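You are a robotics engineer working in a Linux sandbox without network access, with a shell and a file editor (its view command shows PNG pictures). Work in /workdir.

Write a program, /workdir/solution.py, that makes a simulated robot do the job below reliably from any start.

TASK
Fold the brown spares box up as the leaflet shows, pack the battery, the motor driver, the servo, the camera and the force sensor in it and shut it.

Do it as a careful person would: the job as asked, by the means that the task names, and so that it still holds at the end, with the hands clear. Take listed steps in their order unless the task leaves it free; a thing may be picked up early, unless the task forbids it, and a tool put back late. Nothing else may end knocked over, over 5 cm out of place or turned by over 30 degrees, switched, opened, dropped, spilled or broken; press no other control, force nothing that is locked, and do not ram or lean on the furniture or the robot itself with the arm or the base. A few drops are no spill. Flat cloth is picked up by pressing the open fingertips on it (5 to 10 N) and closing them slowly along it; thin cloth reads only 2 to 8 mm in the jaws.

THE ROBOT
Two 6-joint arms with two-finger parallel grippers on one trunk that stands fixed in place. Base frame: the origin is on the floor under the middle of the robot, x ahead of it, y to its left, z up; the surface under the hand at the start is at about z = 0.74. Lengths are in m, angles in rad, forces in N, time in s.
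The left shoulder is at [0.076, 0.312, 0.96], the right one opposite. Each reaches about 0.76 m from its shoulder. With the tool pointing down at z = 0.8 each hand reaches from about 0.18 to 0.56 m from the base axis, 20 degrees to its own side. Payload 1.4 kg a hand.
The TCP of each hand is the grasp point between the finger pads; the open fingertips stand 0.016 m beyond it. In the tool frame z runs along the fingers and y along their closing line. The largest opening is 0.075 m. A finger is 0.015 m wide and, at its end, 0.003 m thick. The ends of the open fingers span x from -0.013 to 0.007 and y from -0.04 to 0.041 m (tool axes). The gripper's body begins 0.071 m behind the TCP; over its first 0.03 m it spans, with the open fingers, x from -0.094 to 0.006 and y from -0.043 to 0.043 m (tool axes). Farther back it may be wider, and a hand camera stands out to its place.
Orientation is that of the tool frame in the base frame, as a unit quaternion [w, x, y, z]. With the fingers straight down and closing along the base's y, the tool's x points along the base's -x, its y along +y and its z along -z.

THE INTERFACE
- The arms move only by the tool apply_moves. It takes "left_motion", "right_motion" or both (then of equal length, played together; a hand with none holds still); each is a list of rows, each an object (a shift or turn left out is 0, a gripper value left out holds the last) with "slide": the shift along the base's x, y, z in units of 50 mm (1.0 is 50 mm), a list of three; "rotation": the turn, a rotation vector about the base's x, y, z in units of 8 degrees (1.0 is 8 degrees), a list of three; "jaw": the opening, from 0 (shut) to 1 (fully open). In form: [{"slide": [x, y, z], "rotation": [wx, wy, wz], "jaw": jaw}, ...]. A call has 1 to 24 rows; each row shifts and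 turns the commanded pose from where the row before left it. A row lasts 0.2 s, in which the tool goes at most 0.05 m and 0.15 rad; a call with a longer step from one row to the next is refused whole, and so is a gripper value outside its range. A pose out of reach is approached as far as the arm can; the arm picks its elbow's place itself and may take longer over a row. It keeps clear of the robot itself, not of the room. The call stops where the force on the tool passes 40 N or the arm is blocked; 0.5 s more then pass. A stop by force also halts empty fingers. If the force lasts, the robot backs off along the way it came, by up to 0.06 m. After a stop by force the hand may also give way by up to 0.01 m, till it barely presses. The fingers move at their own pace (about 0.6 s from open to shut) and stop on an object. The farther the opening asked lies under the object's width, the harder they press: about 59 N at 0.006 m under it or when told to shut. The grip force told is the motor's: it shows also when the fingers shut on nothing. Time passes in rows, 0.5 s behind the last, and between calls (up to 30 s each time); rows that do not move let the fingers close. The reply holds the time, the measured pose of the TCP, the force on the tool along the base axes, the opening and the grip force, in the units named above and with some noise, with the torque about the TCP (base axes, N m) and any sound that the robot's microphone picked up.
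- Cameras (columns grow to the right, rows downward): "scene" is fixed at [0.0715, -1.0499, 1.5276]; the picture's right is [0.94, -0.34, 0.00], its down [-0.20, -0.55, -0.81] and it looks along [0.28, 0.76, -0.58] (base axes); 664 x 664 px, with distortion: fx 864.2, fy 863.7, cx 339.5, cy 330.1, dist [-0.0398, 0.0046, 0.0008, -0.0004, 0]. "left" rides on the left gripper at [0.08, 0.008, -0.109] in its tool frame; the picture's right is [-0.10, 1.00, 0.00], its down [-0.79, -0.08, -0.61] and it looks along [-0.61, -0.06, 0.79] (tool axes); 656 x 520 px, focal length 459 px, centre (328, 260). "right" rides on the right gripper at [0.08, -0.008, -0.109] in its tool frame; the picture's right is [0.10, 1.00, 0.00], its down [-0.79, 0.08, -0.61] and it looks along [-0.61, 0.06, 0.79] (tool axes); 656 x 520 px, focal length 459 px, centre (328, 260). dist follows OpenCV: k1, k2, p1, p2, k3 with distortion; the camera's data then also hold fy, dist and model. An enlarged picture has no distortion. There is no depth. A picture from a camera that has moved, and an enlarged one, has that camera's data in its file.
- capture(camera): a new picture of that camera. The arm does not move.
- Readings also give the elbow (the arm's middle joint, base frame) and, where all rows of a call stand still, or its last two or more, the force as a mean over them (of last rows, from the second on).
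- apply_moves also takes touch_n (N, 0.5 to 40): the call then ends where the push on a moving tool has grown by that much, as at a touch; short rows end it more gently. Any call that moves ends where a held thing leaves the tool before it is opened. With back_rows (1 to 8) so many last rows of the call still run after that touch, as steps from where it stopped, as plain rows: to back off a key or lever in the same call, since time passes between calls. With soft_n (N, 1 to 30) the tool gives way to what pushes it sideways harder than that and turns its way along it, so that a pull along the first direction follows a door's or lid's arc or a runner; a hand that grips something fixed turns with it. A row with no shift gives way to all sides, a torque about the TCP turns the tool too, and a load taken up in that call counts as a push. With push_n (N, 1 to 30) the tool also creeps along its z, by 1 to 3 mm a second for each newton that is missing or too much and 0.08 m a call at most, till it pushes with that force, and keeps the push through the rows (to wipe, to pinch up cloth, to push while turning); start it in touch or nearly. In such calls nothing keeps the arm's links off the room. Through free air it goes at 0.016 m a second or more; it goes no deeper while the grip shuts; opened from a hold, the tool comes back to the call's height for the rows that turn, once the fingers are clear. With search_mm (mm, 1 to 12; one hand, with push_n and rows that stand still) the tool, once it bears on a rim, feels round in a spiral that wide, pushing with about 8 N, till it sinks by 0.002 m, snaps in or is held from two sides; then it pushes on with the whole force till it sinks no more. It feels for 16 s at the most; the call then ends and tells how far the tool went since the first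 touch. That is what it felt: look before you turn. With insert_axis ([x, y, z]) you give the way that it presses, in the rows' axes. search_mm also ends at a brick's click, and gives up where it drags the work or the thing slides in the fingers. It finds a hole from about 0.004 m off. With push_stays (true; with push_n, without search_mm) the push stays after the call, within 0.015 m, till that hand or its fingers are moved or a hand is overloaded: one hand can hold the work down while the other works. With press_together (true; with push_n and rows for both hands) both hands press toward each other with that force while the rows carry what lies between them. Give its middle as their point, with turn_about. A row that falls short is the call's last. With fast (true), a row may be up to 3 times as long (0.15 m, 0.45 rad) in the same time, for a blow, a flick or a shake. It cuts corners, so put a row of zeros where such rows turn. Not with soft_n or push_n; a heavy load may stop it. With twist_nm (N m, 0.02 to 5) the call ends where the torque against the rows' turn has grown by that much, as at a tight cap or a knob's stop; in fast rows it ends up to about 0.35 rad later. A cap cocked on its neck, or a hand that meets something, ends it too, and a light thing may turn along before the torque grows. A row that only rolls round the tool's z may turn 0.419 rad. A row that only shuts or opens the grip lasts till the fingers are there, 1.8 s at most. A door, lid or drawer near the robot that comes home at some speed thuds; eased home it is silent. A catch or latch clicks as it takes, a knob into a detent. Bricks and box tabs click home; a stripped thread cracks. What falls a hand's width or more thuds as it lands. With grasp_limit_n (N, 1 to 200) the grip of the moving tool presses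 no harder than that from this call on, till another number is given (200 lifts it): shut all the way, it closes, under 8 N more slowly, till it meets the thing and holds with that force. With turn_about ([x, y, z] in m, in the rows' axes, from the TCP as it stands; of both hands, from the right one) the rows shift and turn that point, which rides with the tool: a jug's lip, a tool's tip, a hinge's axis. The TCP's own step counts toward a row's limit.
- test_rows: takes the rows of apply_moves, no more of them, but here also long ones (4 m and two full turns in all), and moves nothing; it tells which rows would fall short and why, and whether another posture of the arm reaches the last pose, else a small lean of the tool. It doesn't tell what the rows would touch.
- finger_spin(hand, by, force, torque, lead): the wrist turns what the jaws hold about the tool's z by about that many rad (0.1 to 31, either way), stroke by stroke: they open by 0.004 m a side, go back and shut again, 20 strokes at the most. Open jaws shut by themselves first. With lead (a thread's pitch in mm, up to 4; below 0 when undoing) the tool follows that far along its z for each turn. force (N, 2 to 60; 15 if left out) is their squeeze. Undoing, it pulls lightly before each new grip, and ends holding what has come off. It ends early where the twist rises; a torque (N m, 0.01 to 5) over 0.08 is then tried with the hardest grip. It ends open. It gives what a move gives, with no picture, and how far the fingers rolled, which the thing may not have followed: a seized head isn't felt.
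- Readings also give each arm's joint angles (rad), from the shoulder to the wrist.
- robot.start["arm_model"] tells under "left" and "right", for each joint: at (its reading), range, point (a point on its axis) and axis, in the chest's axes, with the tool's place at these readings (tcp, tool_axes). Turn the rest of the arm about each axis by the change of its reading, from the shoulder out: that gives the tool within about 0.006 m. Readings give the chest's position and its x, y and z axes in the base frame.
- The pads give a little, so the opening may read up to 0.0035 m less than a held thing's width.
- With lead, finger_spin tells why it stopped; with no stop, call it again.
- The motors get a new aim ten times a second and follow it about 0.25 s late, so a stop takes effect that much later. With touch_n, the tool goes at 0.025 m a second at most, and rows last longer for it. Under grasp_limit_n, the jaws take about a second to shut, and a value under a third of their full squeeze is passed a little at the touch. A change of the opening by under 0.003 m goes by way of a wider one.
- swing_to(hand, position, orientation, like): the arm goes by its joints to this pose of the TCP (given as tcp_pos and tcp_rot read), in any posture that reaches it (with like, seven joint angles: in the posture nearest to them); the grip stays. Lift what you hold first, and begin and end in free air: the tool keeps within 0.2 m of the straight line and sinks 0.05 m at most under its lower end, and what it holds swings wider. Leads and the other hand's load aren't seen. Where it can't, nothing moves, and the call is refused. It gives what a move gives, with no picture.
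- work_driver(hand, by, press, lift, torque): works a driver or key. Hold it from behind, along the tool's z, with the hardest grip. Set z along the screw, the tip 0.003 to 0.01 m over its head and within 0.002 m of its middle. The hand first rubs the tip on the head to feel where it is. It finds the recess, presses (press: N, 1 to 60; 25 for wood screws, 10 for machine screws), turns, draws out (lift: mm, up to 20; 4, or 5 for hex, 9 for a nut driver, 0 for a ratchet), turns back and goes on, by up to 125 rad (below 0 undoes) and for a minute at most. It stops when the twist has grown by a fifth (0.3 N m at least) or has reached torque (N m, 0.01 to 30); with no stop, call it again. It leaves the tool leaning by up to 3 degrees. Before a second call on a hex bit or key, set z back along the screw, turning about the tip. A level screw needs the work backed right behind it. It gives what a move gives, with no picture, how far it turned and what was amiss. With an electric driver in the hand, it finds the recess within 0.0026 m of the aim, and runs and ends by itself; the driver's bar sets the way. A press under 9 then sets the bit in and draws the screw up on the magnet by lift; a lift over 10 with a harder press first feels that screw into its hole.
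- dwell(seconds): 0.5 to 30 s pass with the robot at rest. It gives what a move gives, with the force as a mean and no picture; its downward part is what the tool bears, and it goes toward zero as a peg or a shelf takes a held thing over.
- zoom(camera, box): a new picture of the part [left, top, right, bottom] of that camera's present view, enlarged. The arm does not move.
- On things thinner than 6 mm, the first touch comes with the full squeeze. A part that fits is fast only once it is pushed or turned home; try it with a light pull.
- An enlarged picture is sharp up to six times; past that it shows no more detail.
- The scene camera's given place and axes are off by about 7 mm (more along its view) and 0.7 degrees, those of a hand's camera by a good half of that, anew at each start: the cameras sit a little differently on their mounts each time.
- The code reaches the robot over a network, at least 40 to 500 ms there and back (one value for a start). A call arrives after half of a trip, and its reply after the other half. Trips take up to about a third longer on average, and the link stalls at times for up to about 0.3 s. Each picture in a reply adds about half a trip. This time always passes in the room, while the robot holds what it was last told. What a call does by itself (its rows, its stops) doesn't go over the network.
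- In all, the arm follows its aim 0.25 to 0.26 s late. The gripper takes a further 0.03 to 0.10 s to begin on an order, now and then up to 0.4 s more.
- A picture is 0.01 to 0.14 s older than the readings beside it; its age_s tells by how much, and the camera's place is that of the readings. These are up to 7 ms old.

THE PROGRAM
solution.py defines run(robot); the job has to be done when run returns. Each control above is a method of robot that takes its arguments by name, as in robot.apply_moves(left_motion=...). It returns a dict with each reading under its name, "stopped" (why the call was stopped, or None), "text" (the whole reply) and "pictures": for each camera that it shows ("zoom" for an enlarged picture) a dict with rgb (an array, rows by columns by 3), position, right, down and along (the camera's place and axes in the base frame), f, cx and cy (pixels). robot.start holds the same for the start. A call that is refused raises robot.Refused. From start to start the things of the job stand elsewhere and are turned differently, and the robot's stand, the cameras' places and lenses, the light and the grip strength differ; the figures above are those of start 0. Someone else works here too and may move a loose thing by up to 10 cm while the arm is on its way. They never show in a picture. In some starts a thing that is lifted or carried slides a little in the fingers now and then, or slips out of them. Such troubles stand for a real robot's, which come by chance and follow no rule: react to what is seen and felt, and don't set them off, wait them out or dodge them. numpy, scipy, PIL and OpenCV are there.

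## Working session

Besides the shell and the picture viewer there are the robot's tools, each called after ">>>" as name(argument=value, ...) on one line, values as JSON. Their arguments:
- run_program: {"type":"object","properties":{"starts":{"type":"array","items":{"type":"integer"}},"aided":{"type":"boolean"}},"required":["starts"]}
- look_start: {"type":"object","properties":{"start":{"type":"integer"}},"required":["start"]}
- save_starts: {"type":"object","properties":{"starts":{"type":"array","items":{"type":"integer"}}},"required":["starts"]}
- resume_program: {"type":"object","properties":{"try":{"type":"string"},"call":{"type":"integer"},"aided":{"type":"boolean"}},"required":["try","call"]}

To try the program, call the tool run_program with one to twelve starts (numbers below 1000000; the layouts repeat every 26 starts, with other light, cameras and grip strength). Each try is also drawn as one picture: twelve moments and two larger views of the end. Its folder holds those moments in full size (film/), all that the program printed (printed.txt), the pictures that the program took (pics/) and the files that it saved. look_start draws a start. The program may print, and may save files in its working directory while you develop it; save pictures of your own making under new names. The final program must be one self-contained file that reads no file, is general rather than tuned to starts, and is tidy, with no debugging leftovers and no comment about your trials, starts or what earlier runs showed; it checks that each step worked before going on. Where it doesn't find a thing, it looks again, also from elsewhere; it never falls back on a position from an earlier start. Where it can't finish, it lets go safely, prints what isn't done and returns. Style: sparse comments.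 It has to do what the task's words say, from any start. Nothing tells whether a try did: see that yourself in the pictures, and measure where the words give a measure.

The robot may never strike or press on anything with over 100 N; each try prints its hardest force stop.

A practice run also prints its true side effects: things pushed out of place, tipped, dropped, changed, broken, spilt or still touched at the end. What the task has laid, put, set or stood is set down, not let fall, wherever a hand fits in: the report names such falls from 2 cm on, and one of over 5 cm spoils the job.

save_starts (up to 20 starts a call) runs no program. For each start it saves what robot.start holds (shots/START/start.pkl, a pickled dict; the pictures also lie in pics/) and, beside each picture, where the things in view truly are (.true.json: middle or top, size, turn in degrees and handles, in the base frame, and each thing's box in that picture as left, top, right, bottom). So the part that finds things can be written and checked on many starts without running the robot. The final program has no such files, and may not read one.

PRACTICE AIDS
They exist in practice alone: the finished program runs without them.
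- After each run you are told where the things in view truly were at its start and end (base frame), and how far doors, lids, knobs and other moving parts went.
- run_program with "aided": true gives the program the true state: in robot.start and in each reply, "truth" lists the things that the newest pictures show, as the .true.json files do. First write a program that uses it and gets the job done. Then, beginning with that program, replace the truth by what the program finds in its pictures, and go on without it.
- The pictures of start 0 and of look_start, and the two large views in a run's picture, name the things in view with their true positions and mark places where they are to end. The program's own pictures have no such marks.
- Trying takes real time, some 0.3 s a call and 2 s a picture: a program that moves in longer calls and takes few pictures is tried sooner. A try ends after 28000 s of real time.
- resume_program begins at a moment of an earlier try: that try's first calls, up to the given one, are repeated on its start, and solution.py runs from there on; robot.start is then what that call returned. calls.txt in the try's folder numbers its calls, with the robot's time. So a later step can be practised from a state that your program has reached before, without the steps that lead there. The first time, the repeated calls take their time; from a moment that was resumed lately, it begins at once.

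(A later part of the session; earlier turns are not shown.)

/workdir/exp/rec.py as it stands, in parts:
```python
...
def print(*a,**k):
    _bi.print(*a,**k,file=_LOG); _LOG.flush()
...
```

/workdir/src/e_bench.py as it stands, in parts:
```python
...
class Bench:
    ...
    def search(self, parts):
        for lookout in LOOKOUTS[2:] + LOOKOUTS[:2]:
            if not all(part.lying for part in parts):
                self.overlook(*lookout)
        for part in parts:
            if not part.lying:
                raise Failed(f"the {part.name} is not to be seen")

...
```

```bash
cd /workdir && sed -n 178,345p runs/073_start0/log.txt | grep -av ',200 d\|^#[0-9]* t[0-9]* |' | sed 's/ (the readings.*//; s/; the commanded.*//; s/ cam [-0-9,]*//' | cut -c1-150 | head -95
```

```text
solo inner wall right -14 0.84 38
#158 t396 r -14,-155,30 d 1,0,1 F 1,0,2 w74.8 | box 370,28,5
  #159 fit 95/98 box 377,30,5.2
#160 t399 r -14,-155,2 d -1,-1,-2 F -1,1,19 w74.8 | box 370,28,5
#161 t400 r -14,-155,2 d -1,-1,-2 F 0,2,24 w74.7 | box 370,28,5
#162 t401 r -14,-155,2 d -2,0,-2 F -0,-3,22 w68.4 | box 370,26,5
   !! 163 ['stopped in row 8 (right hand): the held thing left the tool
#163 t404 r -14,-146,17 d -3,-6,4 F -5,-3,2 w42.5 | box 370,30,5 wt=13 iw=2
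   !! 164 ['stopped in row 1 (right hand): the held thing left the tool
#165 t408 r -14,-155,37 d 1,1,-1 F -4,-1,1 w75.1 | box 370,32,5 rfe=69
  #166 fit 85/87 box 377,34,4.9 wt=0~0(13) iw=15~1(2) rfe=76~1(69)
hold 3 173 0.042 3.34 75
#167 t414 l -30,55,43 d -0,-1,1 F -2,1,2 w74.7 | box 370,32,5
  #168 fit 266/329 box 375,33,4.9 wt=0~0(13) iw=16~1(2) rfe=75~1(69)
  #168 fit 266/329 box 375,33,4.9 wt=0~0(13) iw=16~1(2) rfe=75~1(69)
  #168 fit 266/329 box 375,33,4.9 wt=0~0(13) iw=16~1(2) rfe=75~1(69)
#169 t417 l -30,55,3 d -5,3,-2 F -2,8,33 w74.6 | box 370,32,5
#170 t418 l -30,55,3 d -3,2,0 F -8,7,29 w74.6 | box 370,32,5
#171 t420 r -14,-161,54 d 3,-1,-0 F -3,-0,1 w75.1 | box 370,32,5
  #172 fit 176/197 box 377,32,5.1 wt=0~0(13) iw=15~1(2) rfe=75~1(69)
#173 t424 r -14,-191,1 d 0,-1,1 F -4,-0,5 w0.0 | box 371,31,5
#174 t425 r -14,-177,1 d -0,-5,0 F 4,-9,8 w0.0 | box 371,31,5
#175 t427 r -14,-164,23 d 0,-9,-6 F 0,-6,-0 w0.0 | box 371,31,5 wt=26 iw=9
#176 t428 r -14,-146,42 d 1,-7,-5 F 2,-5,-1 w0.0 | box 371,31,5 fw=11 wt=36 iw=14
#177 t429 r -14,-137,53 d 2,-3,-3 F 6,-6,-1 w0.0 | box 371,31,5 fw=23 wt=40
#178 t431 r -14,-124,55 d 2,-4,-0 F -4,-6,2 w19.7 | box 371,31,5 fw=34 wt=64
#179 t432 r -14,-117,56 d 2,-1,1 F -4,-5,2 w39.6 | box 371,31,5 fw=49 wt=76 rfe=75
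#180 t433 r -14,-106,56 d 2,-1,-1 F 5,-1,4 w48.0 | box 371,31,5 lfe=92 fw=64 wt=78 iw=11 rfe=94
#181 t435 r -14,-71,57 d 1,-1,2 F -3,-3,2 w47.0 | box 371,31,5 lfe=102 fw=88 wt=55 iw=7 rs=74 rfe=104
#182 t437 r -14,-68,41 d -1,1,12 F 4,-6,23 w42.8 | box 371,31,5 ls=81 lfe=116 fw=94 iw=26 rs=81 rfe=117
#183 t438 r -14,-68,41 d 1,2,11 F 4,-4,21 w42.2 | box 371,31,5 ls=83 wt=57 iw=29 rs=82
#184 t439 r -14,-69,41 d 1,2,10 F 5,-4,23 w42.2 | box 371,31,5 fw=93 wt=58 rfe=118
#185 t441 r -14,-71,57 d 1,2,0 F 4,-0,-0 w47.3 | box 371,31,5 ls=79 lfe=98 fw=88 wt=50 iw=16 rs=79 rfe=99
#186 t443 r -14,-68,41 d 0,-2,10 F 2,-6,20 w42.0 | box 371,31,5 ls=81 lfe=101 fw=92 wt=37 iw=54 rs=81 rfe=102
#187 t444 r -14,-69,41 d 0,-2,10 F 4,-4,19 w42.0 | box 371,31,5 wt=39
#188 t445 r -14,-69,40 d 0,-2,10 F 5,-4,20 w42.0 | box 371,31,5 ls=82 wt=41 rs=82
#189 t446 r -14,-69,39 d 0,-2,9 F 4,-4,19 w41.1 | box 371,30,5 ls=83 iw=60 rs=84
#190 t447 r -14,-69,36 d -0,-2,9 F 6,-4,21 w41.1 | box 371,30,5 lfe=100 wt=38 iw=68 rfe=101
#191 t449 r -14,-70,34 d -1,-0,3 F 1,-1,10 w39.3 | box 371,30,5 ls=85 lfe=95 fw=90 wt=40 iw=81 rfe=93
#192 t450 r -14,-72,27 d -1,1,2 F -1,-1,8 w35.7 | box 371,30,5 lfe=92 fw=89 wt=51 iw=83 rs=85 rfe=92
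#193 t452 r -14,-76,21 d -2,-1,6 F -0,-3,9 w22.4 | box 371,30,5 ls=86 fw=90 iw=102 rs=86
#194 t453 r -14,-84,17 d -2,2,7 F -1,-2,7 w15.9 | box 371,30,5 lfe=90 wt=59 iw=110 rfe=90
#195 t455 r -14,-87,15 d -3,3,7 F -1,-7,21 w10.3 | box 371,30,5 ls=88 wt=63 iw=116 rs=88
#196 t457 r -14,-89,17 d -3,5,5 F 1,-8,17 w13.1 | box 371,30,5 wt=71 iw=110
#197 t459 r -14,-85,24 d 1,1,-4 F 4,2,-3 w15.3 | box 371,30,5 wt=60 iw=112
#198 t461 r -14,-85,24 d 1,1,-2 F -2,-3,-2 w8.5 | box 372,30,5/tilt1 bw=1 iw=120
#199 t463 r -14,-90,18 d 3,6,1 F 1,-10,11 w15.2 | box 373,31,6 wt=67 iw=113
#200 t466 r -14,-83,23 d 2,2,-3 F 5,4,-0 w18.1 | box 373,31,6 lfe=90 fw=89 wt=59 iw=107 rfe=90
#201 t468 r -14,-83,23 d 2,-1,-3 F 1,-0,-0 w8.3 | box 373,31,6 fw=90 wt=62 iw=117
#202 t470 r -14,-92,19 d -2,5,0 F 3,-10,12 w14.6 | box 371,28,5/tilt1 wt=67 iw=113
#203 t474 r -14,-71,96 d 0,-1,-2 F 1,0,-2 w74.7 | box 371,28,5 ls=76 lfe=78 fw=52 wt=34 iw=61 rs=74 rfe=76
#204 t476 l -31,56,43 d -1,0,-2 F 2,-0,-2 w74.4 | box 369,29,4 bw=-0
  #206 fit 175/193 box 375,30,4.7 fw=51~1(52) wt=43~6(34) iw=53~5(61)
hold 3 153 0.043 3.34 0
#208 t489 l 0,55,43 d 0,1,-0 F 1,-0,2 w0.0 | box 369,29,4
  #209 fit 137/160 box 374,29,5.0 wt=43~10(34) iw=52~10(61)
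  #209 fit 138/161 box 374,29,5.0 wt=43~10(34) iw=52~10(61)
  #209 fit 138/161 box 374,29,5.0 wt=43~10(34) iw=52~10(61)
#210 t493 l 0,55,3 d -1,1,-2 F -0,4,20 w0.0 | box 369,29,4
#211 t496 r -14,-53,111 d 2,-1,-2 F -5,-2,-0 w74.7 | box 369,29,4
  #212 fit 174/186 box 376,33,4.6 wt=41~2(34) iw=54~2(61)
#213 t500 r -14,-102,70 d -0,-0,2 F 1,0,1 w0.0 | box 369,29,4
#214 t501 r -14,-102,40 d 0,5,-0 F -3,-2,2 w48.0 | box 369,29,4 fw=49 wt=36 iw=65 rfe=74
   !! 215 ['stopped in row 7 (right hand): the held thing left the tool
#215 t504 r -14,-71,57 d -1,-5,-3 F 1,-1,-0 w47.1 | box 369,29,4 ls=73 lfe=95 fw=81 wt=23 iw=60 rs=72 rfe=98
#216 t506 r -14,-68,41 d -1,1,13 F 5,-4,24 w41.5 | box 369,29,4 ls=78 lfe=115 fw=95 iw=59 rs=77 rfe=119
#217 t508 r -14,-71,57 d -0,-3,-1 F 6,-1,-1 w47.0 | box 369,29,4 lfe=96 fw=84 wt=28 iw=61 rs=76 rfe=100
#218 t510 r -14,-68,41 d -1,0,10 F 2,-4,20 w43.0 | box 369,29,4 ls=80 lfe=107 fw=93 wt=24 iw=66 rs=80 rfe=112
#219 t511 r -14,-69,41 d -1,1,10 F 4,-2,19 w41.6 | box 369,29,4 iw=67
#220 t513 r -14,-71,57 d -0,-4,-1 F 2,-2,-2 w47.8 | box 369,29,4 lfe=88 fw=82 wt=29 iw=66 rs=79 rfe=92
#221 t515 r -14,-68,41 d -0,-1,8 F 0,-3,15 w42.5 | box 369,29,4 ls=81 lfe=98 fw=92 wt=24 iw=73 rs=81 rfe=102
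#222 t516 r -14,-69,38 d -0,-1,6 F 2,-2,12 w41.0 | box 369,29,4 ls=82 lfe=96 wt=21 iw=86 rs=84 rfe=100
#223 t518 r -14,-70,34 d -1,-1,1 F 3,0,6 w39.4 | box 369,29,4 ls=83 lfe=90 fw=89 wt=30 iw=94 rfe=90
#224 t519 r -14,-73,24 d -1,1,6 F 3,-1,12 w34.0 | box 369,29,4 lfe=92 fw=91 wt=31 iw=100 rfe=92
#225 t521 r -14,-76,21 d -2,-2,7 F 6,0,12 w23.1 | box 369,29,4 ls=86 wt=39 iw=110 rs=86
#226 t522 r -14,-84,17 d -2,1,8 F 1,-1,8 w17.2 | box 369,29,4 ls=87 lfe=90 wt=51 iw=114 rs=87 rfe=90
#227 t524 r -14,-87,15 d -2,2,8 F -2,-7,20 w10.3 | box 369,29,4 wt=59 iw=120
#228 t526 r -14,-89,17 d -3,3,6 F 2,-7,17 w12.9 | box 369,29,4 ls=88 wt=64 iw=116 rs=88
#229 t528 r -14,-85,24 d 0,-0,-0 F 1,1,-3 w13.4 | box 369,28,4 wt=57
#230 t530 r -14,-85,24 d -1,-0,1 F 3,-2,-0 w8.6 | box 369,28,4 wt=58 iw=121
#231 t532 r -14,-90,18 d -0,3,3 F -0,-10,12 w15.3 | box 370,28,5 wt=64 iw=116
#232 t535 r -14,-83,23 d 1,1,-1 F -3,-1,1 w21.2 | box 370,28,5 lfe=90 fw=89 wt=53 iw=106 rfe=90
#233 t537 r -14,-83,23 d -0,-3,-1 F -2,-1,0 w7.9 | box 370,28,5 fw=91 wt=59 iw=121
#234 t539 r -14,-92,19 d -0,4,1 F 2,-10,13 w14.8 | box 369,28,4 wt=62 iw=117
#235 t544 r -14,-71,96 d 1,-1,-2 F 1,0,-1 w74.3 | box 369,28,4 ls=76 lfe=78 fw=54 wt=29 iw=64 rs=74 rfe=76
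#236 t545 l -2,51,43 d -1,1,-5 F 0,0,-2 w0.0 | box 367,29,4
  #238 fit 85/254 box 376,45,4.3 fw=29~3(53) wt=41~8(29) iw=32~6(64)
  #238 fit 87/255 box 376,45,4.3 fw=29~3(53) wt=41~8(29) iw=32~6(64)
  #238 fit 94/215 box 372,43,4.6 fw=30~3(53) wt=42~8(29) iw=30~6(64) rs=68~1(74) rfe=22~1(76) rbe=103~2(91) ls=81~4(76) lfe=36~2(78) lbe=88~10(89)
#239 t554 r -117,9,131 d -0,-1,-0 F 3,2,0 w74.3 | box 367,29,4
  #240 fit 339/375 box 376,33,4.8 fw=47~1(53) wt=55~4(29) iw=43~3(64)
hold 3 155 0.043 3.34 0
#242 t563 l 0,55,43 d -3,3,-4 F -2,2,1 w0.0 | box 367,29,4
  #243 fit 141/155 box 372,28,4.9 fw=47~1(53) wt=55~4(29) iw=43~3(64)
#244 t566 l 0,55,3 d -3,4,-2 F 0,6,26 w0.0 | box 367,29,4
```

```bash
cd /workdir && cat > sl <<'E'
#!/bin/bash
# sl RUN fromline toline
sed -n "$2,$3p" runs/$1/log.txt | tac | awk '!(/ fit / && $1==p){print} {p=(/ fit /?$1:"")}' | tac | grep -av ',200 d\|^#[0-9]* t[0-9]* |' | sed 's/ (the readings.*//; s/; the commanded.*//; s/ cam [-0-9,]*//; s/stopped in //; s/the force on the tool//' | awk '{b=""; if(match($0,/\| box [-0-9,]*/)){b=substr($0,RSTART,RLENGTH); if(b==pb) sub(/\| box [-0-9,]*/,"|"); pb=b}; print}' | cut -c1-${W:-150}
E
chmod +x sl; sed -n 1,60p src/c_box.py; ./sl 073_start12 222 244;  ./sl 073_start3 260 282
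```

```text
# The blank, in mm from the middle of its base, y toward the lid.

class Panel:
    def __init__(self, name, parent, hinge, facing, outline):
        self.name, self.parent = name, parent
        self.hinge = mm(*hinge) @ rz(facing)
        self.outline = np.array(outline, float)
        if cv2.contourArea(self.outline.astype(np.float32), oriented=True) < 0:
            self.outline = self.outline[::-1]
        self.width = ((self.outline - hinge) @ self.hinge[:2, 0]).max()


def symmetric(*half):
    return list(half) + [(-x, y) for x, y in half[::-1]]


def cut_blank():
    panels = [
        Panel("base", None, (0, 0), 0, symmetric((91.5, -86.5), (91.5, 86.5))),
        Panel("front wall", "base", (0, -86.5), -90, symmetric((93, -134.5), (93, -92), (91.5, -86.5))),
        Panel("wall top", "front wall", (0, -134.5), -90, symmetric((89, -141.4), (89, -134.5))),
        Panel("inner wall", "wall top", (0, -141.4), -90,
              symmetric((33, -187.5), (35, -190.5), (67, -190.5), (68.5, -187.5), (86.3, -187.5), (89, -141.4))),
        Panel("back wall", "base", (0, 86.5), 90, symmetric((91.5, 86.5), (91.5, 134.5))),
        Panel("lid", "back wall", (0, 134.5), 90, symmetric((87.3, 134.5), (87.3, 297.7))),
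        Panel("flap", "lid", (0, 297.7), 90, symmetric((82, 297.7), (70.5, 337.5))),
    ]
    for side, s in (("right", 1), ("left", -1)):
        for name, parent, (x, y), facing, outline in (
            ("side", "base", (91.5, 0), 90 - 90 * s, [(91.5, -83.3), (139.5, -83.3), (139.5, 83.3), (91.5, 83.3)]),
            ("front ear", f"{side} side", (116, -83.3), -90,
             [(95, -83.3), (95, -143.3), (128, -143.3), (137.6, -123.7), (137.6, -83.3)]),
            ("back ear", f"{side} side", (116, 83.3), 90,
             [(95, 83.3), (137.6, 83.3), (137.6, 119), (128, 138.5), (95, 138.5)]),
            ("wing", "lid", (87.3, 230), 90 - 90 * s,
             [(87.3, 141), (95, 142.3), (102, 147.5), (110, 157), (118, 168), (127, 185), (127, 275.5), (87.3, 291)]),
        ):
            panels.append(Panel(f"{side} {name}", parent, (s * x, y), facing, np.array(outline) * (s, 1)))
    return {panel.name: panel for panel in panels}


PANELS = cut_blank()
PANELS["inner wall"].width -= 3
NAMES = list(PANELS)
SLOTS = [np.array([(x, -82.6), (x, -77.6), (x + 37, -77.6), (x + 37, -82.6)]) for x in (-69, 32)]
SHEET_CORNER, SHEET_SCALE = np.array([-150, -200]), 4


def draw_sheet():
    sheet = np.full((550 * SHEET_SCALE, 300 * SHEET_SCALE), 255, np.uint8)
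    for number, outline in [*enumerate(panel.outline for panel in PANELS.values()), *((255, slot) for slot in SLOTS)]:
        corners = np.round(((outline - SHEET_CORNER) * SHEET_SCALE - 0.5) * 8).astype(np.int32)
        cv2.fillPoly(sheet, [corners], number, shift=3)
    return sheet


SHEET = draw_sheet()


def panel_at(flat):
#194 t423 r -14,-163,24 d -1,-2,-3 F 3,-3,-1 w0.2 | box 362,48,5 iw=12 wt=28 fw=2
#195 t424 r -14,-146,42 d -1,-4,-4 F -0,-4,-3 w0.2 | iw=16 wt=37 fw=11
#196 t426 r -14,-137,53 d 0,-3,-4 F -0,-4,-2 w0.2 | wt=40 fw=19
#197 t427 r -14,-124,55 d 1,-4,-1 F -3,-6,2 w19.6 | iw=21 wt=61 fw=31
#198 t428 r -14,-117,56 d 1,-3,0 F -3,-5,4 w39.5 | wt=74 fw=43 rfe=72
#199 t429 r -14,-106,56 d 1,-1,-0 F 1,-1,4 w48.2 | lfe=90 iw=19 wt=75 fw=60 rfe=93
#200 t431 r -14,-71,57 d -1,0,2 F -3,-3,3 w47.0 | lfe=98 iw=13 wt=54 fw=84 rfe=100
#201 t433 r -14,-68,41 d -1,2,12 F 4,-4,22 w42.9 | lfe=114 iw=30 wt=52 fw=94 ls=81 rfe=117
#202 t434 r -14,-68,41 d -0,3,11 F 4,-4,21 w42.9 | iw=32 wt=54 ls=82
#203 t435 r -14,-68,41 d -0,3,10 F 4,-4,20 w42.9 | wt=56 ls=83
#204 t437 r -14,-71,57 d -1,2,1 F -1,-1,1 w47.4 | lfe=94 iw=18 wt=50 fw=86 ls=80 rfe=94
#205 t438 r -14,-68,41 d -1,-1,8 F 2,-5,18 w43.1 | lfe=99 iw=61 wt=38 fw=92 ls=82 rfe=99
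#206 t440 r -14,-69,38 d -1,0,0 F 1,-0,4 w40.5 | lfe=94 wt=58 fw=91 ls=86 rfe=94
#207 t441 r -14,-71,28 d -1,2,-0 F -0,1,5 w36.5 | lfe=91 iw=63 wt=72 fw=89 ls=87 rfe=91
#208 t442 r -14,-76,21 d -2,0,3 F 1,-1,6 w22.1 | iw=75 wt=83 fw=90 ls=89
#209 t443 r -14,-84,17 d -3,6,5 F 5,1,8 w18.9 | iw=80
#210 t445 r -14,-87,15 d -2,5,5 F -2,-7,19 w10.2 | lfe=90 iw=109 wt=71 rfe=90
   !! 211 ['heard: click, click']
#211 t446 r -14,-89,17 d -2,7,3 F 3,-5,17 w13.6 | iw=100 wt=80
#212 t450 r -14,-71,96 d 0,0,-2 F -0,-0,-2 w74.8 | wt=79 rs=89
#213 t452 l 2,42,43 d -0,-0,0 F 0,-0,-3 w0.2 | box 359,50,4
  #215 fit 129/139 box 358,52,4.9
#218 t543 r -14,-146,42 d -0,-4,-4 F 2,-4,-3 w0.1 | box 379,46,1 fw=11 wt=36 iw=16
#219 t544 r -14,-137,53 d -0,-2,-3 F -2,-3,-2 w0.1 | fw=23 wt=38
#220 t546 r -14,-124,55 d -1,-4,0 F -3,-7,2 w19.7 | fw=34 wt=57 iw=20 rfe=63
#221 t547 r -14,-117,56 d -0,-2,2 F -4,-6,4 w39.2 | fw=47 wt=71 rfe=72
#222 t548 r -14,-106,56 d -0,-2,0 F 4,-1,4 w48.2 | lfe=87 fw=62 wt=72 iw=19 rfe=90
#223 t551 r -14,-71,57 d -0,0,3 F 0,-2,3 w46.9 | lfe=99 fw=87 wt=51 iw=12 rfe=101
#224 t553 r -14,-68,41 d -1,2,11 F 5,-4,20 w42.8 | ls=82 lfe=112 fw=93 wt=49 iw=38 rfe=114
#225 t554 r -14,-69,41 d -1,2,8 F 3,-3,18 w41.6 | ls=84 fw=92 wt=55 rfe=113
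#226 t555 r -14,-69,38 d -1,2,10 F 5,-1,21 w41.6 | wt=56
#227 t556 r -14,-69,37 d -1,2,10 F 4,-4,21 w41.5 | ls=86 wt=57
#228 t558 r -14,-71,57 d -0,1,-1 F 4,0,-1 w47.6 | ls=83 lfe=89 fw=86 wt=48 iw=24 rfe=90
#229 t560 r -14,-68,41 d -1,-2,1 F -3,-4,8 w43.1 | ls=84 lfe=95 fw=91 wt=50 iw=62 rfe=95
#230 t562 r -14,-70,32 d -0,1,-0 F 1,-0,6 w38.6 | ls=87 lfe=94 wt=69 iw=59 rfe=94
   !! 231 ['row 2 (right hand): the held thing left the tool
#231 t563 r -14,-76,21 d -2,-1,5 F -2,-2,-0 w22.0 | ls=89 lfe=92 wt=86 iw=70 rfe=92
#232 t565 r -14,-84,17 d -2,5,7 F 5,1,11 w19.4 | wt=87 iw=73
#233 t567 r -14,-87,15 d -2,4,7 F 3,-3,20 w11.1 | box 380,46,1 lfe=90 wt=70 iw=110 rfe=90
   !! 234 ['heard: click, click']
#234 t568 r -14,-89,17 d -2,6,4 F 1,-6,20 w13.4 | wt=81 iw=100
#235 t573 r -14,-71,96 d 1,-1,-4 F 0,1,-1 w74.9 | fw=90 rs=89
#236 t574 l -4,42,43 d -4,1,-4 F 2,0,-2 w0.2 | box 375,48,1
  #238 fit 138/142 box 368,51,0.5
```

```bash
cd /workdir && grep -a "^held" runs/07*/log.txt runs/06*/log.txt | sed 's/log.txt:held box [-0-9,]*//; s/\.[0-9]*//g' | cut -c6-70 | paste - - | head -30; ./py - <<'E'
import pickle,glob,collections
mx=collections.defaultdict(lambda:(-999,''));one=None
for f in sorted(glob.glob('runs/*/log.pkl')):
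    try:L=pickle.load(open(f,'rb'))
    except Exception: continue
    for e in L:
        try:
            for t in e[2].get('truth',[]):
                if 'now' in t and t['name'].startswith('brown'):
                    mx[t['name']]=max(mx[t['name']],(t['now'],f[5:16]));one=t
        except Exception: pass
for k,v in mx.items():print(k[17:],v)
print(one)
E
```

```text
070_start10/ rs=132 -49 36	070_start10/ -44 36
070_start10/ -54 36	070_start4/ rs=129 -49 36
070_start4/ -49 36	070_start7/ -47 36
070_start7/ -48 36	073_start0/ -47 36
073_start0/ -47 36	073_start1/ rs=131 -48 36
073_start12/ rs=134 -47 36	073_start12/ -47 36
073_start12/ -53 32	073_start12/ -56 30
073_start12/ -51 34	073_start2/ rs=134 -49 36
073_start3/ -47 36	073_start3/ -47 36
073_start3/ -46 36	073_start3/ -53 36
073_start3/ -42 36	073_start3/ -42 36
073_start3/ -43 36	073_start3/ -42 36
073_start3/ -43 36	073_start5/ rs=128 -47 36
073_start5/ -49 36	073_start6/ rs=133 -48 36
073_start6/ -48 36	061_start7/ -54 32
061_start7/ -53 33	
left lid wing (172.0, '073_start12')
lid (94.8, '068_start7/')
left back ear (172.0, '073_start6/')
lid flap (124.4, '061_start7/')
back wall (90.6, '068_start7/')
right lid wing (172.0, '073_start12')
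left side (162.8, '043_start7/')
right back ear (172.0, '073_start6/')
front wall (105.0, '073_start0/')
wall top (156.4, '070_start4/')
left front ear (144.8, '073_start0/')
inner wall (129.5, '052_start7/')
right side (158.3, '043_start7/')
right front ear (146.8, '072_start10')
{'name': 'brown spares box front wall', 'centre': [0.394, -0.067, 0.741], 'moves': 'turns', 'axis': [-0.99, -0.11, 0.0], 'pivot': [0.391, -0.043, 0.741], 'now': -0.0, 'shut_open': [90.0, 0.0]}
```

```bash
cd /workdir && ./sl 073_start3 42 160 | cut -c1-125
```

```text
solo right side left 50 3.0 38
#46 t109 l 108,50,29 d 1,-1,3 F -2,1,-0 w74.7 | box 382,23,3
  #47 fit 160/176 box 378,21,3.1
#48 t112 l 108,50,2 d -1,2,-4 F -4,0,16 w74.2 |
#49 t113 l 108,50,2 d -1,3,-5 F -1,-2,22 w74.2 |
#50 t114 l 108,50,1 d -3,2,-6 F 4,-3,23 w66.9 | box 384,23,3
#51 t117 l 98,50,17 d -11,6,-8 F -8,-1,28 w38.3 | box 386,24,3
#52 t121 l 108,50,36 d 1,-1,0 F -6,4,1 w74.6 | box 385,24,3
  #53 fit 165/181 box 383,24,3.4 rs=2~2(0)
#54 t124 l 108,67,77 d -1,0,-2 F -0,-1,-2 w74.6 |
  #55 fit 221/230 box 383,23,3.4 rs=1~1(0)
solo right side left 50 3.0 38
#56 t127 l 108,50,29 d 1,2,1 F -7,5,1 w74.6 |
  #57 fit 156/174 box 381,22,3.0
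#58 t130 l 108,50,2 d -0,2,-4 F 1,-2,17 w74.3 |
#59 t131 l 108,50,2 d -0,3,-5 F 1,-3,22 w74.1 |
#60 t132 l 108,50,1 d -3,2,-6 F 2,-1,23 w68.7 | box 387,25,3 rs=1
#61 t135 l 98,50,18 d -9,6,-6 F -8,-1,28 w39.2 | box 391,25,3 rs=6
#62 t138 l 108,50,36 d -0,-0,1 F -7,4,0 w74.6 | box 390,25,3
  #63 fit 162/179 box 387,24,3.3 rs=6~2(6)
#64 t142 l 107,67,79 d -1,-0,-0 F -3,1,-1 w74.6 |
  #65 fit 227/235 box 388,24,3.3 rs=5~1(6)
solo right side left 0 4.0 38
#66 t145 l 108,0,29 d 0,2,1 F -1,1,2 w74.6 |
  #67 fit 174/206 box 386,24,3.0
#68 t148 l 108,0,2 d -0,3,-4 F -2,-1,22 w74.2 |
#69 t150 l 108,0,1 d -2,2,-3 F 1,2,21 w66.2 | box 392,25,3
#70 t152 l 98,0,17 d 0,6,-1 F -8,3,25 w48.7 | box 388,25,3 rs=53
#71 t156 l 108,0,36 d 1,0,0 F -7,5,0 w74.9 | box 377,27,2 rs=21
  #72 fit 150/171 box 374,26,1.9 rs=20~1(21)
solo right side left 50 5.0 35
#73 t159 l 105,50,43 d -2,-1,0 F -5,2,1 w74.9 |
  #74 fit 234/261 box 374,27,1.8
   !! 75 ['row 16 (left hand): the held thing left the tool
#76 t168 l 74,50,27 d -8,3,-9 F 3,-2,-2 w0.0 | box 352,28,2 rs=26
#77 t173 l 99,50,84 d 0,0,-3 F -1,0,-2 w74.7 |
  #78 fit 221/246 box 349,26,2.0 rs=24~1(26)
solo right side left 0 2.0 35
#79 t176 l 104,0,46 d 1,0,1 F -3,2,1 w74.7 |
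  #80 fit 206/223 box 349,26,1.9
#82 t185 l 74,0,26 d -2,3,-0 F -2,-1,6 w3.0 | box 348,31,1 rs=123
#83 t190 l 99,0,84 d -1,1,-3 F 1,-0,-1 w75.1 | box 344,30,1 rs=65
  #84 fit 190/203 box 340,28,1.4 rs=63~1(65)
#85 t195 l 0,60,43 d -1,-1,0 F 4,-3,-2 w75.1 |
  #86 fit 127/133 box 340,31,1.6
#87 t198 l 0,60,3 d -1,0,-1 F -3,1,7 w74.8 |
#88 t200 l 35,58,3 d -2,0,-1 F -5,2,5 w74.8 | box 370,29,2
#89 t202 l -1,60,93 d -1,-0,-1 F -0,-1,-2 w74.8 | box 371,29,2
  #90 fit 202/220 box 366,28,2.0
solo right side left 0 0.0 36.0
#91 t207 l 85,0,69 d -0,-1,1 F -3,4,0 w74.8 |
  #92 fit 180/193 box 366,26,2.1
#93 t211 l 81,0,7 d -2,-0,-2 F 3,-3,19 w74.5 |
   !! 94 ['row 2 (left hand):  passed its limit at 40 N
#94 t212 l 79,-0,7 d 0,0,0 F -3,3,3 w70.5 | rs=68
held box 371,29,2 -47.7070234963716 36.0
#95 t216 l 91,0,84 d 1,-1,-0 F -3,1,-1 w75.0 | box 349,30,0 rs=64
  #96 fit 166/184 box 346,29,0.7 rs=63~1(64) rfe=0~1(0) rbe=-8~8(0)
#97 t222 l 0,60,43 d -2,0,-3 F 3,-2,-0 w75.0 |
  #98 fit 124/131 box 345,31,0.8 rbe=-5~4(0)
#99 t225 l 0,60,3 d -1,-0,-1 F 2,-2,15 w74.7 |
#100 t226 l 30,59,3 d -10,1,-2 F -5,3,7 w74.9 | box 363,30,1
#101 t228 l 9,59,3 d -7,1,-1 F -4,1,7 w75.0 | box 366,30,1
#102 t229 l 6,59,3 d -1,0,-1 F -5,-0,7 w74.9 | box 370,29,1
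#103 t232 l -1,60,93 d -1,-0,-4 F -0,0,-1 w75.0 | box 371,29,1
  #104 fit 198/214 box 366,29,0.9 rbe=-3~2(0)
solo right side left 0 0.0 36.0
#105 t237 l 85,0,69 d -0,-2,-0 F -6,4,0 w75.0 |
  #106 fit 175/189 box 366,27,0.8
#107 t241 l 81,0,7 d -2,1,-2 F 1,0,18 w74.8 |
#108 t244 l 57,0,12 d 3,3,1 F -2,-3,15 w30.9 | rbe=-1 rs=134 rfe=-1
held box 371,29,1 -47.59331821472803 36.0
#110 t252 l 92,0,84 d -1,0,-2 F -4,2,0 w75.0 | rs=78
  #111 fit 192/199 box 369,28,0.9 rs=76~1(78) rfe=-1~1(-1) rbe=-8~8(-1)
solo left side left 0 0.0 38
#112 t256 l -107,-0,29 d -1,-1,-2 F 2,-2,-2 w75.0 |
  #113 fit 127/130 box 367,27,0.8 rbe=-8~8
#114 t260 l -108,-0,2 d -1,1,-3 F -3,-0,17 w74.9 |
#115 t261 l -108,-0,2 d -0,2,-4 F -3,-3,22 w74.1 |
#116 t262 l -108,-0,1 d 2,2,-3 F -3,-3,22 w67.7 | ls=1
   !! 117 ['row 8 (left hand):  passed its limit at 40 N
#117 t265 l -100,3,20 d 0,0,0 F -4,3,1 w49.4 | box 376,30,1 ls=26
STOPPED row 8 (left hand):  passed its limit at 40 N
#118 t267 l -100,3,80 d 2,-2,-6 F 2,-2,-0 w61.1 r -73,-395,199 d 0,0,0 F 1,-0,-0 w74.8 | box 377,31,1
#119 t268 l -100,3,80 d 3,-1,-5 F -1,0,-1 w61.1 |
#120 t269 r -73,-395,199 d 0,0,0 F 0,0,-0 w74.8 |
#121 t272 l 22,115,131 d 1,-2,-4 F 2,-2,-0 w74.9 |
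  #122 fit 342/379 box 374,30,1.3 rbe=-1~1(-1) ls=26~1(26)
solo left side left 0 0.0 35
#123 t276 l -103,-0,48 d 2,-1,-2 F 0,-2,-0 w74.9 |
  #124 fit 170/174 box 373,29,1.2
   !! 125 ['row 16 (left hand): the held thing left the tool
#126 t285 l -74,-0,26 d 1,-0,-0 F -4,3,4 w3.8 | box 381,33,2 ls=120
#127 t290 l -100,-0,84 d 0,1,-1 F -0,-1,-2 w75.1 | box 384,34,1 ls=63
  #128 fit 158/163 box 383,34,1.3 ls=60~1(63)
solo left side left 0 2.0 36.0
#129 t293 l -86,-0,69 d -0,1,1 F -3,2,1 w75.1 |
  #130 fit 170/181 box 382,33,1.4
#131 t297 l -82,-0,7 d -1,1,-0 F -1,-2,18 w74.5 |
#132 t301 l -58,-0,12 d -7,1,1 F 4,-3,12 w31.1 | box 385,34,2 ls=125
held box 385,34,2 -46.32400529730354 36.0
#134 t308 l -91,-0,84 d -1,0,-1 F 2,-3,-1 w75.1 | box 385,35,2 ls=72
  #135 fit 179/192 box 382,33,1.4 ls=70~1(72) lfe=-0~1(0) lbe=-8~8(0)
solo left side left 0 2.0 36.0
#136 t311 l -79,-0,69 d -0,0,1 F -2,2,-1 w75.1 |
  #137 fit 176/191 box 383,34,1.6 lbe=-8~8(0)
#138 t316 l -75,-0,7 d -0,1,-1 F -2,-1,17 w75.0 |
#139 t319 l -52,-0,13 d -6,0,0 F -2,0,12 w35.2 | box 384,35,2 ls=132
held box 384,35,2 -53.71303059488609 36.0
#141 t327 l -92,-0,84 d -2,-2,-1 F -1,3,-0 w75.0 | ls=78
  #142 fit 176/191 box 382,33,1.3 ls=76~1(78) lfe=-0~1(-0) lbe=-8~8(0)
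hold 12 415 0.052 4.0 75
#143 t334 l 35,30,43 d -1,-1,1 F -4,3,1 w75.0 |
```

```bash
cd /workdir && ./sl 073_start3 160 218 | grep -v fit | cut -c1-125; echo; ./sl 073_start6 175 200 | cut -c1-125
```

```text
#143 t334 l 35,30,43 d -1,-1,1 F -4,3,1 w75.0 | box 384,35,2
#145 t337 l 35,30,3 d -1,1,-2 F 2,-1,17 w74.9 |
#146 t339 l 35,30,3 d -2,2,-3 F 0,-1,23 w74.9 |
#147 t344 r -122,-121,23 d 1,-2,0 F -0,-1,2 w0.0 |
#148 t347 r -83,-57,35 d -1,-4,-2 F -2,-3,1 w34.0 | ls=82 lfe=134
#149 t350 r -83,-55,35 d -2,-4,-1 F -1,-2,0 w31.4 | lfe=139
#150 t353 r -83,-97,85 d 0,0,-1 F -0,0,-3 w50.3 | ls=74 lfe=78
#151 t357 r -105,-154,110 d -0,1,0 F -2,-2,-1 w74.8 |
hold 12 391 0.068 4.0 75
#153 t362 l 33,33,43 d -1,1,-2 F 1,-0,-2 w75.0 | rs=77
#155 t370 l -35,30,43 d -1,0,-1 F 3,-2,-1 w75.0 |
#157 t374 l -35,30,3 d -3,3,-2 F -2,1,21 w74.6 |
#158 t380 r 123,-121,22 d -0,-1,1 F -5,-1,2 w0.0 |
#159 t383 r 83,-57,35 d -0,-3,-1 F -3,-3,1 w33.9 | rs=81 rfe=128
#160 t386 r 83,-55,35 d 1,-2,1 F -2,-1,1 w32.3 | rfe=133
#161 t389 r 83,-97,85 d -0,-1,-2 F 1,-0,-1 w50.2 | rs=76 rfe=74
#163 t397 r 35,-154,110 d -1,-0,2 F -1,0,1 w74.9 |
hold 12 299 0.048 4.0 75
#165 t404 l -38,29,43 d -1,1,-2 F 1,-0,-2 w74.9 |
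#167 t414 r -35,-30,43 d 0,-1,2 F -0,-0,2 w74.9 |
#169 t417 r -35,-30,3 d -0,-2,-2 F 1,2,20 w74.8 |
#170 t422 l 123,121,22 d -1,1,0 F 1,0,-1 w0.1 |
#171 t425 l 84,57,35 d -2,5,0 F -5,3,1 w33.9 | rbe=130 rs=78
#172 t428 l 96,55,30 d -4,4,1 F -4,2,2 w5.9 | rbe=172 rs=81
#173 t432 l 84,97,85 d 0,0,-2 F 2,1,-2 w50.1 | rbe=91 rs=75
#174 t435 l 84,148,110 d -1,0,-0 F 3,-2,-0 w74.9 |
hold 12 302 0.046 8.0 75
#176 t441 r -32,-26,43 d 0,-0,-1 F 2,3,-2 w74.9 | box 384,34,2
#178 t450 r 35,-30,43 d 1,1,-0 F -5,-4,0 w74.9 |
#180 t454 r 35,-30,3 d -1,-1,-2 F 1,1,19 w74.8 |
#181 t459 l -124,121,21 d 0,0,1 F -0,-1,2 w0.0 |
#182 t462 l -86,57,38 d -2,5,0 F -1,2,2 w33.9 | lbe=134 ls=79
#183 t466 l -97,55,30 d 2,1,1 F 1,-0,-0 w7.5 | lbe=172 ls=85
#184 t468 l -86,97,88 d -2,-0,-1 F -0,-1,-2 w50.1 | lbe=92 ls=75
#185 t471 l -82,149,111 d -1,-0,-1 F -2,2,0 w74.9 |
#187 t476 r 36,-30,43 d 1,0,-3 F -1,-1,-1 w74.9 |

#154 t432 r -14,-161,52 d 0,0,-0 F 3,-0,-1 w74.4 | box 390,26,3
  #155 fit 184/195 box 388,24,2.6 wt=0~0(13) iw=13~1(-0)
#156 t436 r -14,-191,1 d -1,1,2 F 0,-0,2 w0.1 |
#157 t437 r -14,-177,1 d 1,-2,1 F -0,-12,8 w0.1 |
#158 t439 r -14,-164,23 d 1,-11,-8 F -1,-8,0 w0.1 | wt=22 iw=5
#159 t441 r -14,-146,42 d 1,-8,-8 F -1,-5,-0 w0.1 | fw=10 wt=35 iw=12
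#160 t442 r -14,-137,53 d 1,-4,-4 F 0,-4,-1 w0.1 | fw=20 wt=41
#161 t444 r -14,-124,55 d 1,-6,-1 F -2,-5,1 w19.5 | box 390,27,3 fw=31 wt=64 iw=13
#162 t445 r -14,-117,56 d 1,-5,-0 F -3,-5,2 w39.3 | fw=42 wt=80
#163 t446 r -14,-106,56 d 1,-3,-1 F 3,-2,4 w48.0 | lfe=92 fw=58 wt=83 iw=10 rfe=94
#164 t449 r -14,-71,57 d 2,1,2 F 1,-3,4 w47.0 | ls=72 lfe=104 fw=86 wt=59 iw=6 rfe=107
#165 t451 r -14,-68,41 d -1,3,11 F -2,-6,31 w42.9 | ls=74 lfe=127 fw=98 wt=50 iw=17 rfe=128 rs=73
#166 t452 r -14,-68,41 d -1,3,10 F -0,-3,28 w42.2 | lfe=129 wt=52 rfe=130
#167 t454 r -14,-69,41 d -1,4,10 F -1,-4,28 w42.1 | ls=76 lfe=130 wt=54 rfe=131 rs=75
#168 t456 r -14,-71,57 d 1,1,1 F 1,-1,1 w47.3 | ls=72 lfe=106 fw=88 wt=56 iw=8 rfe=107 rs=72
#169 t458 r -14,-68,41 d -1,2,11 F -2,-6,30 w42.7 | box 390,27,2 ls=74 lfe=126 fw=98 wt=49 iw=19 rfe=124 rs=75
#170 t460 r -14,-68,41 d -1,3,10 F -0,-4,28 w41.9 | ls=76 lfe=128 wt=52 rfe=127 rs=76
#171 t461 r -14,-69,40 d -1,3,10 F -0,-4,30 w41.9 | lfe=129 wt=54 rfe=128
#172 t463 r -14,-71,57 d 1,2,1 F 3,-0,-1 w46.9 | ls=73 lfe=106 fw=88 iw=10 rfe=106 rs=72
#173 t465 r -14,-68,41 d -2,1,12 F -2,-7,32 w42.4 | box 391,27,2 ls=76 lfe=118 fw=96 wt=43 iw=27 rfe=120 rs=75
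#174 t466 r -14,-68,41 d -1,1,11 F -0,-5,30 w42.4 | lfe=119 wt=45 rfe=121
#175 t468 r -14,-69,41 d -1,2,10 F 0,-5,28 w42.5 | ls=78 lfe=120 wt=47 rfe=122 rs=77
#176 t470 r -14,-71,57 d 1,2,0 F 0,-1,2 w46.7 | ls=75 lfe=102 fw=87 wt=52 iw=15 rfe=104 rs=73
#177 t472 r -14,-68,41 d -2,1,11 F -0,-6,28 w42.2 | lfe=121 fw=96 wt=43 iw=28 rfe=119 rs=76
#178 t473 r -14,-68,41 d -1,2,11 F -0,-5,28 w42.2 | ls=76 lfe=122 wt=46 rfe=120 rs=77
STOPPED the inner wall sticks on the ears
```

```bash
cd /workdir && cat > tools/pries.py <<'E'
import re,glob,sys
for pat in sys.argv[1:]:
  for f in sorted(glob.glob(f'runs/{pat}*/log.txt')):
    L=[l.rstrip() for l in open(f,errors='ignore')]
    for i,l in enumerate(L):
        if l.startswith('solo') and l.endswith(' 38'):
            seg=[]
            for m in L[i+1:]:
                if m.startswith(('solo','hold')):break
                seg.append(m)
            mv=[m for m in seg if re.match(r'#\d+ t\d+ [lr] ',m)]
            g=lambda m:re.search(r'd (\S+) F (\S+) w(\S+).*\| box (\S+)(.*)',m).groups()
            k=next((j for j,m in enumerate(mv) if float(g(m)[2])<73),None)
            if k is None or k+1>=len(mv): print(f[5:-8],l,'?');continue
            a,b=g(mv[k]),g(mv[k+1]);c=g(mv[min(k+2,len(mv)-1)])
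            st='STOP' if any('passed its' in m for m in seg) else ''
            print(f[5:8]+'_'+f[14:-8],''.join(w[0] for w in l.split()[1:-3]),*l.split()[-3:-1],'x',g(mv[0])[3].split(',')[0],'|',a[0],a[1],'|',b[0],b[1],b[2],b[4],st,'|',c[4][:14],c[3].split(',')[0])
E
python3 tools/pries.py 070 073
```

```text
070_10 rsl 0 2.0 x 387 | -2,-1,-3 4,2,21 | -6,-1,-5 -8,5,24 39.9  rs=4  |  390
070_10 rsl 0 2.0 x 390 | -2,1,-2 4,2,21 | 1,2,-1 -2,2,17 44.3  rs=23  |  379
070_10 lsr 0 2.0 x 372 | 4,-3,-3 -5,-1,23 | -2,-1,1 2,3,22 47.8  ls=49  |  ls=25 381
070_4 rsl 50 3.0 x 376 | -4,1,-5 5,1,20 | -9,3,-9 -8,4,25 38.7  rs=5  |  381
070_4 rsl 0 2.0 x 381 | -1,2,-3 1,2,18 | 3,1,-2 1,-0,14 45.4  rs=45  |  rs=23 371
070_4 lsl 0 0.0 x 362 | -3,1,-2 -2,-3,23 | -2,1,-2 4,-4,17 38.9  ls=20  |  363
070_4 iwr -14 0.84 x 379 | -2,-1,-1 4,-2,22 | 0,0,-2 0,1,17 38.6  wt=11  |  rfe=72 378
070_4 iwr -14 0.84 x 378 | -3,-1,-3 5,-1,21 | -0,-6,0 6,4,18 47.5  wt=41 iw=14  |  fw=-1 wt=14 i 376
070_7 rsl 25 1.5 x 389 | -3,2,-6 3,-3,22 | 0,0,0 -1,-0,4 47.5  rs=7 STOP |  392
070_7 rsl 25 1.5 x 392 | -3,2,-6 4,-3,22 | -3,5,-5 -3,1,23 47.8  rs=52  |  rs=26 379
070_7 lsl 0 0.0 x 375 | -2,1,-3 -5,-3,22 | 0,0,-2 2,-2,20 46.3  ls=22  |  373
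070_7 iwl -14 2.84 x 394 | -3,2,-5 0,-0,23 | -8,-2,-2 1,-1,20 50.1  iw=15 wt=34  |  iw=6 wt=10 fw 391
073_0 rsr 0 2.0 x 372 | -3,1,-5 -2,-3,20 | 0,0,0 1,-0,3 47.4  STOP |  375
073_0 rsr 0 2.0 x 375 | -3,-2,-5 -1,-3,17 | -7,0,-5 -4,-2,20 38.4  rs=9  |  377
073_0 rsl 50 3.0 x 377 | -4,4,-5 1,-1,24 | -3,5,-3 4,1,12 50.3  rs=58  |  rs=29 362
073_0 lsl 0 0.0 x 357 | 2,3,-3 -4,-3,24 | 0,0,0 -4,4,1 45.4  ls=27 STOP |  366
073_0 iwr -14 0.84 x 370 | -2,0,-2 -0,-3,22 | -3,-6,4 -5,-3,2 42.5  wt=13 iw=2  |  rfe=69 370
073_1 rsl 25 1.5 x 405 | -2,3,-5 0,0,22 | 0,0,0 -4,1,7 44.7  STOP |  409
073_1 rsl 0 2.0 x 409 | -5,4,-6 3,-1,25 | -12,7,-10 -9,-1,28 40.6  rs=6  |  411
073_1 rsl 0 2.0 x 411 | -4,2,-4 4,-2,23 | -2,4,-3 -6,-1,26 48.6  rs=48  |  rs=23 398
073_1 lsl 0 0.0 x 392 | -13,2,-19 -2,2,1 | 3,-7,-20 -6,-2,22 36.7   |  548
073_12 rsl 0 2.0 x 378 | -3,4,-5 4,-3,24 | -8,5,-8 -10,-0,28 38.5  rs=8  |  384
073_12 rsl 0 2.0 x 384 | -4,2,-5 0,-1,23 | -1,4,-4 -2,-1,22 44.6  rs=49  |  rs=28 375
073_12 lsl 0 0.0 x 366 | -3,1,-2 -2,-3,21 | 0,0,-3 1,0,18 38.9  ls=17  |  362
073_12 iwr -14 0.84 x 364 | -2,-0,-1 3,-2,20 | -0,0,0 6,6,18 45.2  wt=10  |  364
073_12 iwr -14 0.84 x 364 | -2,-0,-2 2,-2,22 | -1,-3,0 4,4,20 47.5  iw=14 wt=41  |  iw=6 wt=15 rf 362
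073_12 lwl 0 0.0 x 359 | 0,0,0 -0,-1,5 | -2,0,-2 1,1,-2 74.9  STOP |  359
073_12 lwl 0 0.0 x 359 | -2,0,-1 -3,-5,18 | 6,1,-4 3,-3,14 31.0  lw=5  |  357
073_12 lwl 0 0.0 x 357 | -2,0,-1 -5,-3,26 | 0,1,-0 -0,-1,15 40.6  lw=27  |  357
073_12 rwl 0 0.0 x 376 | -4,1,-5 4,2,21 | 0,0,0 -1,1,8 50.3  rw=7 STOP |  377
073_12 rwl 0 0.0 x 377 | -4,0,-5 3,3,21 | 0,0,0 -2,1,7 53.1  rw=29 STOP |  377
073_12 fl 0 0.0 x 375 | -0,1,-4 4,0,22 | -0,-8,-6 3,-5,24 31.7  flap=16  |  375
073_12 fl 0 0.0 x 375 | -1,1,-3 2,0,21 | -0,1,-2 -0,1,18 39.1  flap=62  |  flap=36 rw=94 375
073_2 rsl 0 0.0 x 387 | -4,2,-6 5,2,22 | 0,0,0 0,2,4 58.1  rs=22 STOP |  383
073_2 lsl 0 2.0 x 377 | -21,10,-21 -2,2,1 | 14,-7,-27 -5,-1,19 37.4   |  316
073_3 rsl 50 3.0 x 382 | -3,2,-6 4,-3,23 | -11,6,-8 -8,-1,28 38.3   |  385
073_3 rsl 50 3.0 x 385 | -3,2,-6 2,-1,23 | -9,6,-6 -8,-1,28 39.2  rs=6  |  390
073_3 rsl 0 4.0 x 390 | -2,2,-3 1,2,21 | 0,6,-1 -8,3,25 48.7  rs=53  |  rs=21 377
073_3 lsl 0 0.0 x 371 | 2,2,-3 -3,-3,22 | 0,0,0 -4,3,1 49.4  ls=26 STOP |  377
073_3 iwr -14 0.84 x 384 | -1,-2,-1 2,-3,20 | 0,2,-1 2,4,19 43.1  wt=5 iw=-1  |  383
073_3 iwr -14 0.84 x 383 | -2,-1,-1 -1,-3,17 | -1,-4,3 -1,-3,17 48.3  wt=35 iw=12 rfe=73  |  fw=-1 wt=10 i 381
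073_3 iwr -14 0.84 x 381 | -1,-1,-1 2,-2,19 | 0,-4,2 -1,-1,17 47.1  wt=38 iw=17  |  lfe=77 wt=13  379
073_3 lwl 0 0.0 x 375 | -1,1,-2 -4,-3,27 | 4,1,-3 5,-3,21 39.1  lw=28  |  371
073_5 rsl 0 0.0 x 387 | 2,-2,-2 1,1,20 | -6,-0,-6 -6,2,17 38.5  rs=7  |  384
073_5 rsl 0 0.0 x 384 | 1,-1,-2 1,4,20 | 1,-1,-2 -3,4,14 43.7  rs=44  |  rs=25 395
073_5 lsl 25 1.5 x 400 | 3,-1,-3 -4,1,17 | 0,0,0 3,-4,9 56.2  ls=12 STOP |  402
073_5 lsl 25 1.5 x 402 | 4,-2,-6 -3,-2,21 | 0,0,0 4,-2,10 56.3  ls=30 STOP |  394
073_5 iwl 14 0.84 x 386 | 1,-1,-1 -1,-2,18 | -0,-1,1 -3,5,17 44.7  wt=10  |  lfe=72 385
073_5 iwl 14 0.84 x 385 | 2,-1,-2 -2,-3,25 | 0,-3,2 -4,1,22 48.1  wt=38 iw=14  |  wt=12 iw=4 lf 384
073_6 rsl 50 3.0 x 396 | -2,3,-4 4,1,19 | -6,3,-6 -8,3,23 40.1  rs=17  |  399
073_6 lsl 0 2.0 x 396 | 4,4,-4 -5,-1,23 | -1,3,-3 1,-3,20 44.4  ls=44  |  ls=23 405
073_6 iwr -14 0.84 x 390 | -0,-1,-1 3,-1,20 | 1,3,-2 3,5,15 40.4  wt=13  |  390
```

```bash
cd /workdir && ./sl 073_start3 292 388 | cut -c1-135 | head -62
```

```text
solo left wing left 0 0.0 35
#246 t599 l -90,230,47 d -3,1,-3 F 2,0,-2 w74.7 | box 371,49,2
  #247 fit 123/138 box 366,49,1.7
   !! 248 ['row 15 (left hand): the held thing left the tool
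#249 t607 l -75,230,20 d -8,1,11 F 4,-1,16 w8.7 | box 380,52,2 lw=88
#250 t612 l -95,230,77 d -2,1,-1 F 1,-1,-1 w75.2 | lw=45
  #251 fit 114/144 box 376,53,2.4 lw=47~1(45)
solo left wing left 0 0.0 36.0
#252 t616 l -86,230,61 d -1,0,-1 F -3,-0,0 w75.2 |
  #253 fit 123/136 box 376,54,2.6
#254 t620 l -82,230,7 d -1,0,0 F -2,-0,15 w74.5 |
#255 t621 l -82,230,7 d -1,1,-0 F -0,-2,19 w74.5 |
#256 t626 l -53,230,4 d -24,1,5 F -2,-4,34 w23.0 | box 393,45,-2 lw=50
held box 393,45,-2 -42.97281465774234 36.0
#258 t634 l -87,230,76 d -0,-1,-1 F -0,1,-2 w74.9 | box 404,48,-1 lw=45
  #259 fit 124/147 box 399,48,-0.2 lw=47~1(45)
solo left wing left 0 0.0 36.0
#261 t644 l -86,230,61 d -1,-1,1 F 1,0,0 w74.9 |
  #262 fit 98/104 box 393,47,-1.1
#263 t648 l -82,230,7 d -1,-0,-1 F -1,2,15 w74.6 |
#264 t649 l -82,230,7 d -1,-0,-1 F -3,4,20 w74.7 |
#265 t654 l -53,230,4 d -26,1,5 F -1,6,33 w21.5 | box 411,42,-5 lw=49
held box 412,42,-5 -42.71670305084169 36.0
#267 t663 l -87,230,77 d -0,1,-2 F 0,-0,-2 w74.9 | box 419,42,-5 lw=45
  #268 fit 88/95 box 408,40,-5.2 lw=47~1(45)
#269 t669 l -0,240,43 d -1,-1,2 F -3,0,1 w74.9 |
  #270 fit 131/137 box 411,42,-5.0
#271 t672 l 0,240,3 d -1,-0,-0 F 3,-1,11 w74.8 |
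#272 t676 r 0,-45,43 d -0,0,3 F 1,1,2 w74.9 |
  #273 fit 178/210 box 418,43,-4.9
#274 t679 r 0,-45,3 d -2,-0,-2 F -3,-2,9 w74.8 |
#275 t681 l -62,222,3 d 18,2,-1 F 5,1,15 w74.5 r -37,-62,3 d 6,8,-0 F 3,3,14 w74.3 | box 398,34,-3
#276 t682 l -17,235,3 d 9,-1,-1 F 7,0,16 w74.5 r -17,-50,3 d 1,4,-1 F 4,3,13 w74.4 | box 391,33,-3
#277 t684 l -9,237,3 d -1,-1,-1 F 6,-1,16 w74.5 r -9,-48,3 d -4,0,-2 F 2,2,14 w74.5 | box 386,31,-2
#278 t686 l -3,238,93 d -1,0,-2 F -0,0,-2 w75.4 r -6,-46,93 d 1,-0,-3 F -2,-1,-1 w75.1 | box 385,31,-2
  #279 fit 228/264 box 386,33,-1.6
solo left wing left 0 0.0 36.0
#280 t692 l -86,230,62 d -0,-1,1 F 1,-1,-1 w75.4 |
  #281 fit 98/105 box 374,29,-2.2
#282 t696 l -82,230,7 d 0,1,-1 F -0,0,13 w74.9 |
#283 t697 l -82,230,7 d 0,0,-1 F -3,4,23 w74.5 |
#284 t701 l -53,230,4 d -23,1,4 F -2,6,32 w22.6 | box 394,25,-6 lw=50
held box 394,24,-6 -43.08209865343672 36.0
#286 t711 l -87,230,77 d -0,-1,-1 F -0,-0,-2 w74.9 | box 403,25,-5 lw=45
  #287 fit 96/100 box 391,23,-5.8 lw=47~1(45)
solo left wing left 0 0.0 36.0
#288 t714 l -86,230,62 d 1,-0,1 F -2,-0,1 w74.9 |
  #289 fit 95/103 box 389,23,-6.1
#290 t718 l -82,230,8 d -0,0,-0 F 1,2,11 w74.4 |
#291 t720 l -82,230,8 d -0,0,-1 F -2,1,19 w74.3 |
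   !! 292 ['row 18 (left hand): the held thing left the tool
#292 t724 l -53,230,4 d -16,-1,2 F -3,2,4 w17.9 | box 413,20,-8 lw=73
held box 413,20,-8 -42.988337213735754 36.0
#294 t735 l -87,230,77 d 1,1,-3 F 0,-0,-2 w74.7 | box 415,20,-9 lw=46
  #295 fit 96/102 box 405,18,-8.9 lw=48~1(46)
#296 t741 l 0,240,43 d 1,1,-0 F -1,1,1 w74.7 |
  #297 fit 131/135 box 407,19,-8.7
#298 t744 l 0,240,3 d 1,1,-1 F 5,-1,13 w74.9 |
#299 t746 r -0,-45,43 d -1,-1,-1 F -3,-4,1 w75.1 |
  #300 fit 153/199 box 415,19,-9.0
#301 t749 r 0,-45,3 d -2,0,-1 F 4,5,11 w75.0 |
#302 t751 l -79,241,3 d 32,4,-0 F 9,-3,19 w74.5 r -34,-40,3 d 5,4,-0 F 4,2,12 w74.5 | box 395,27,-6
```

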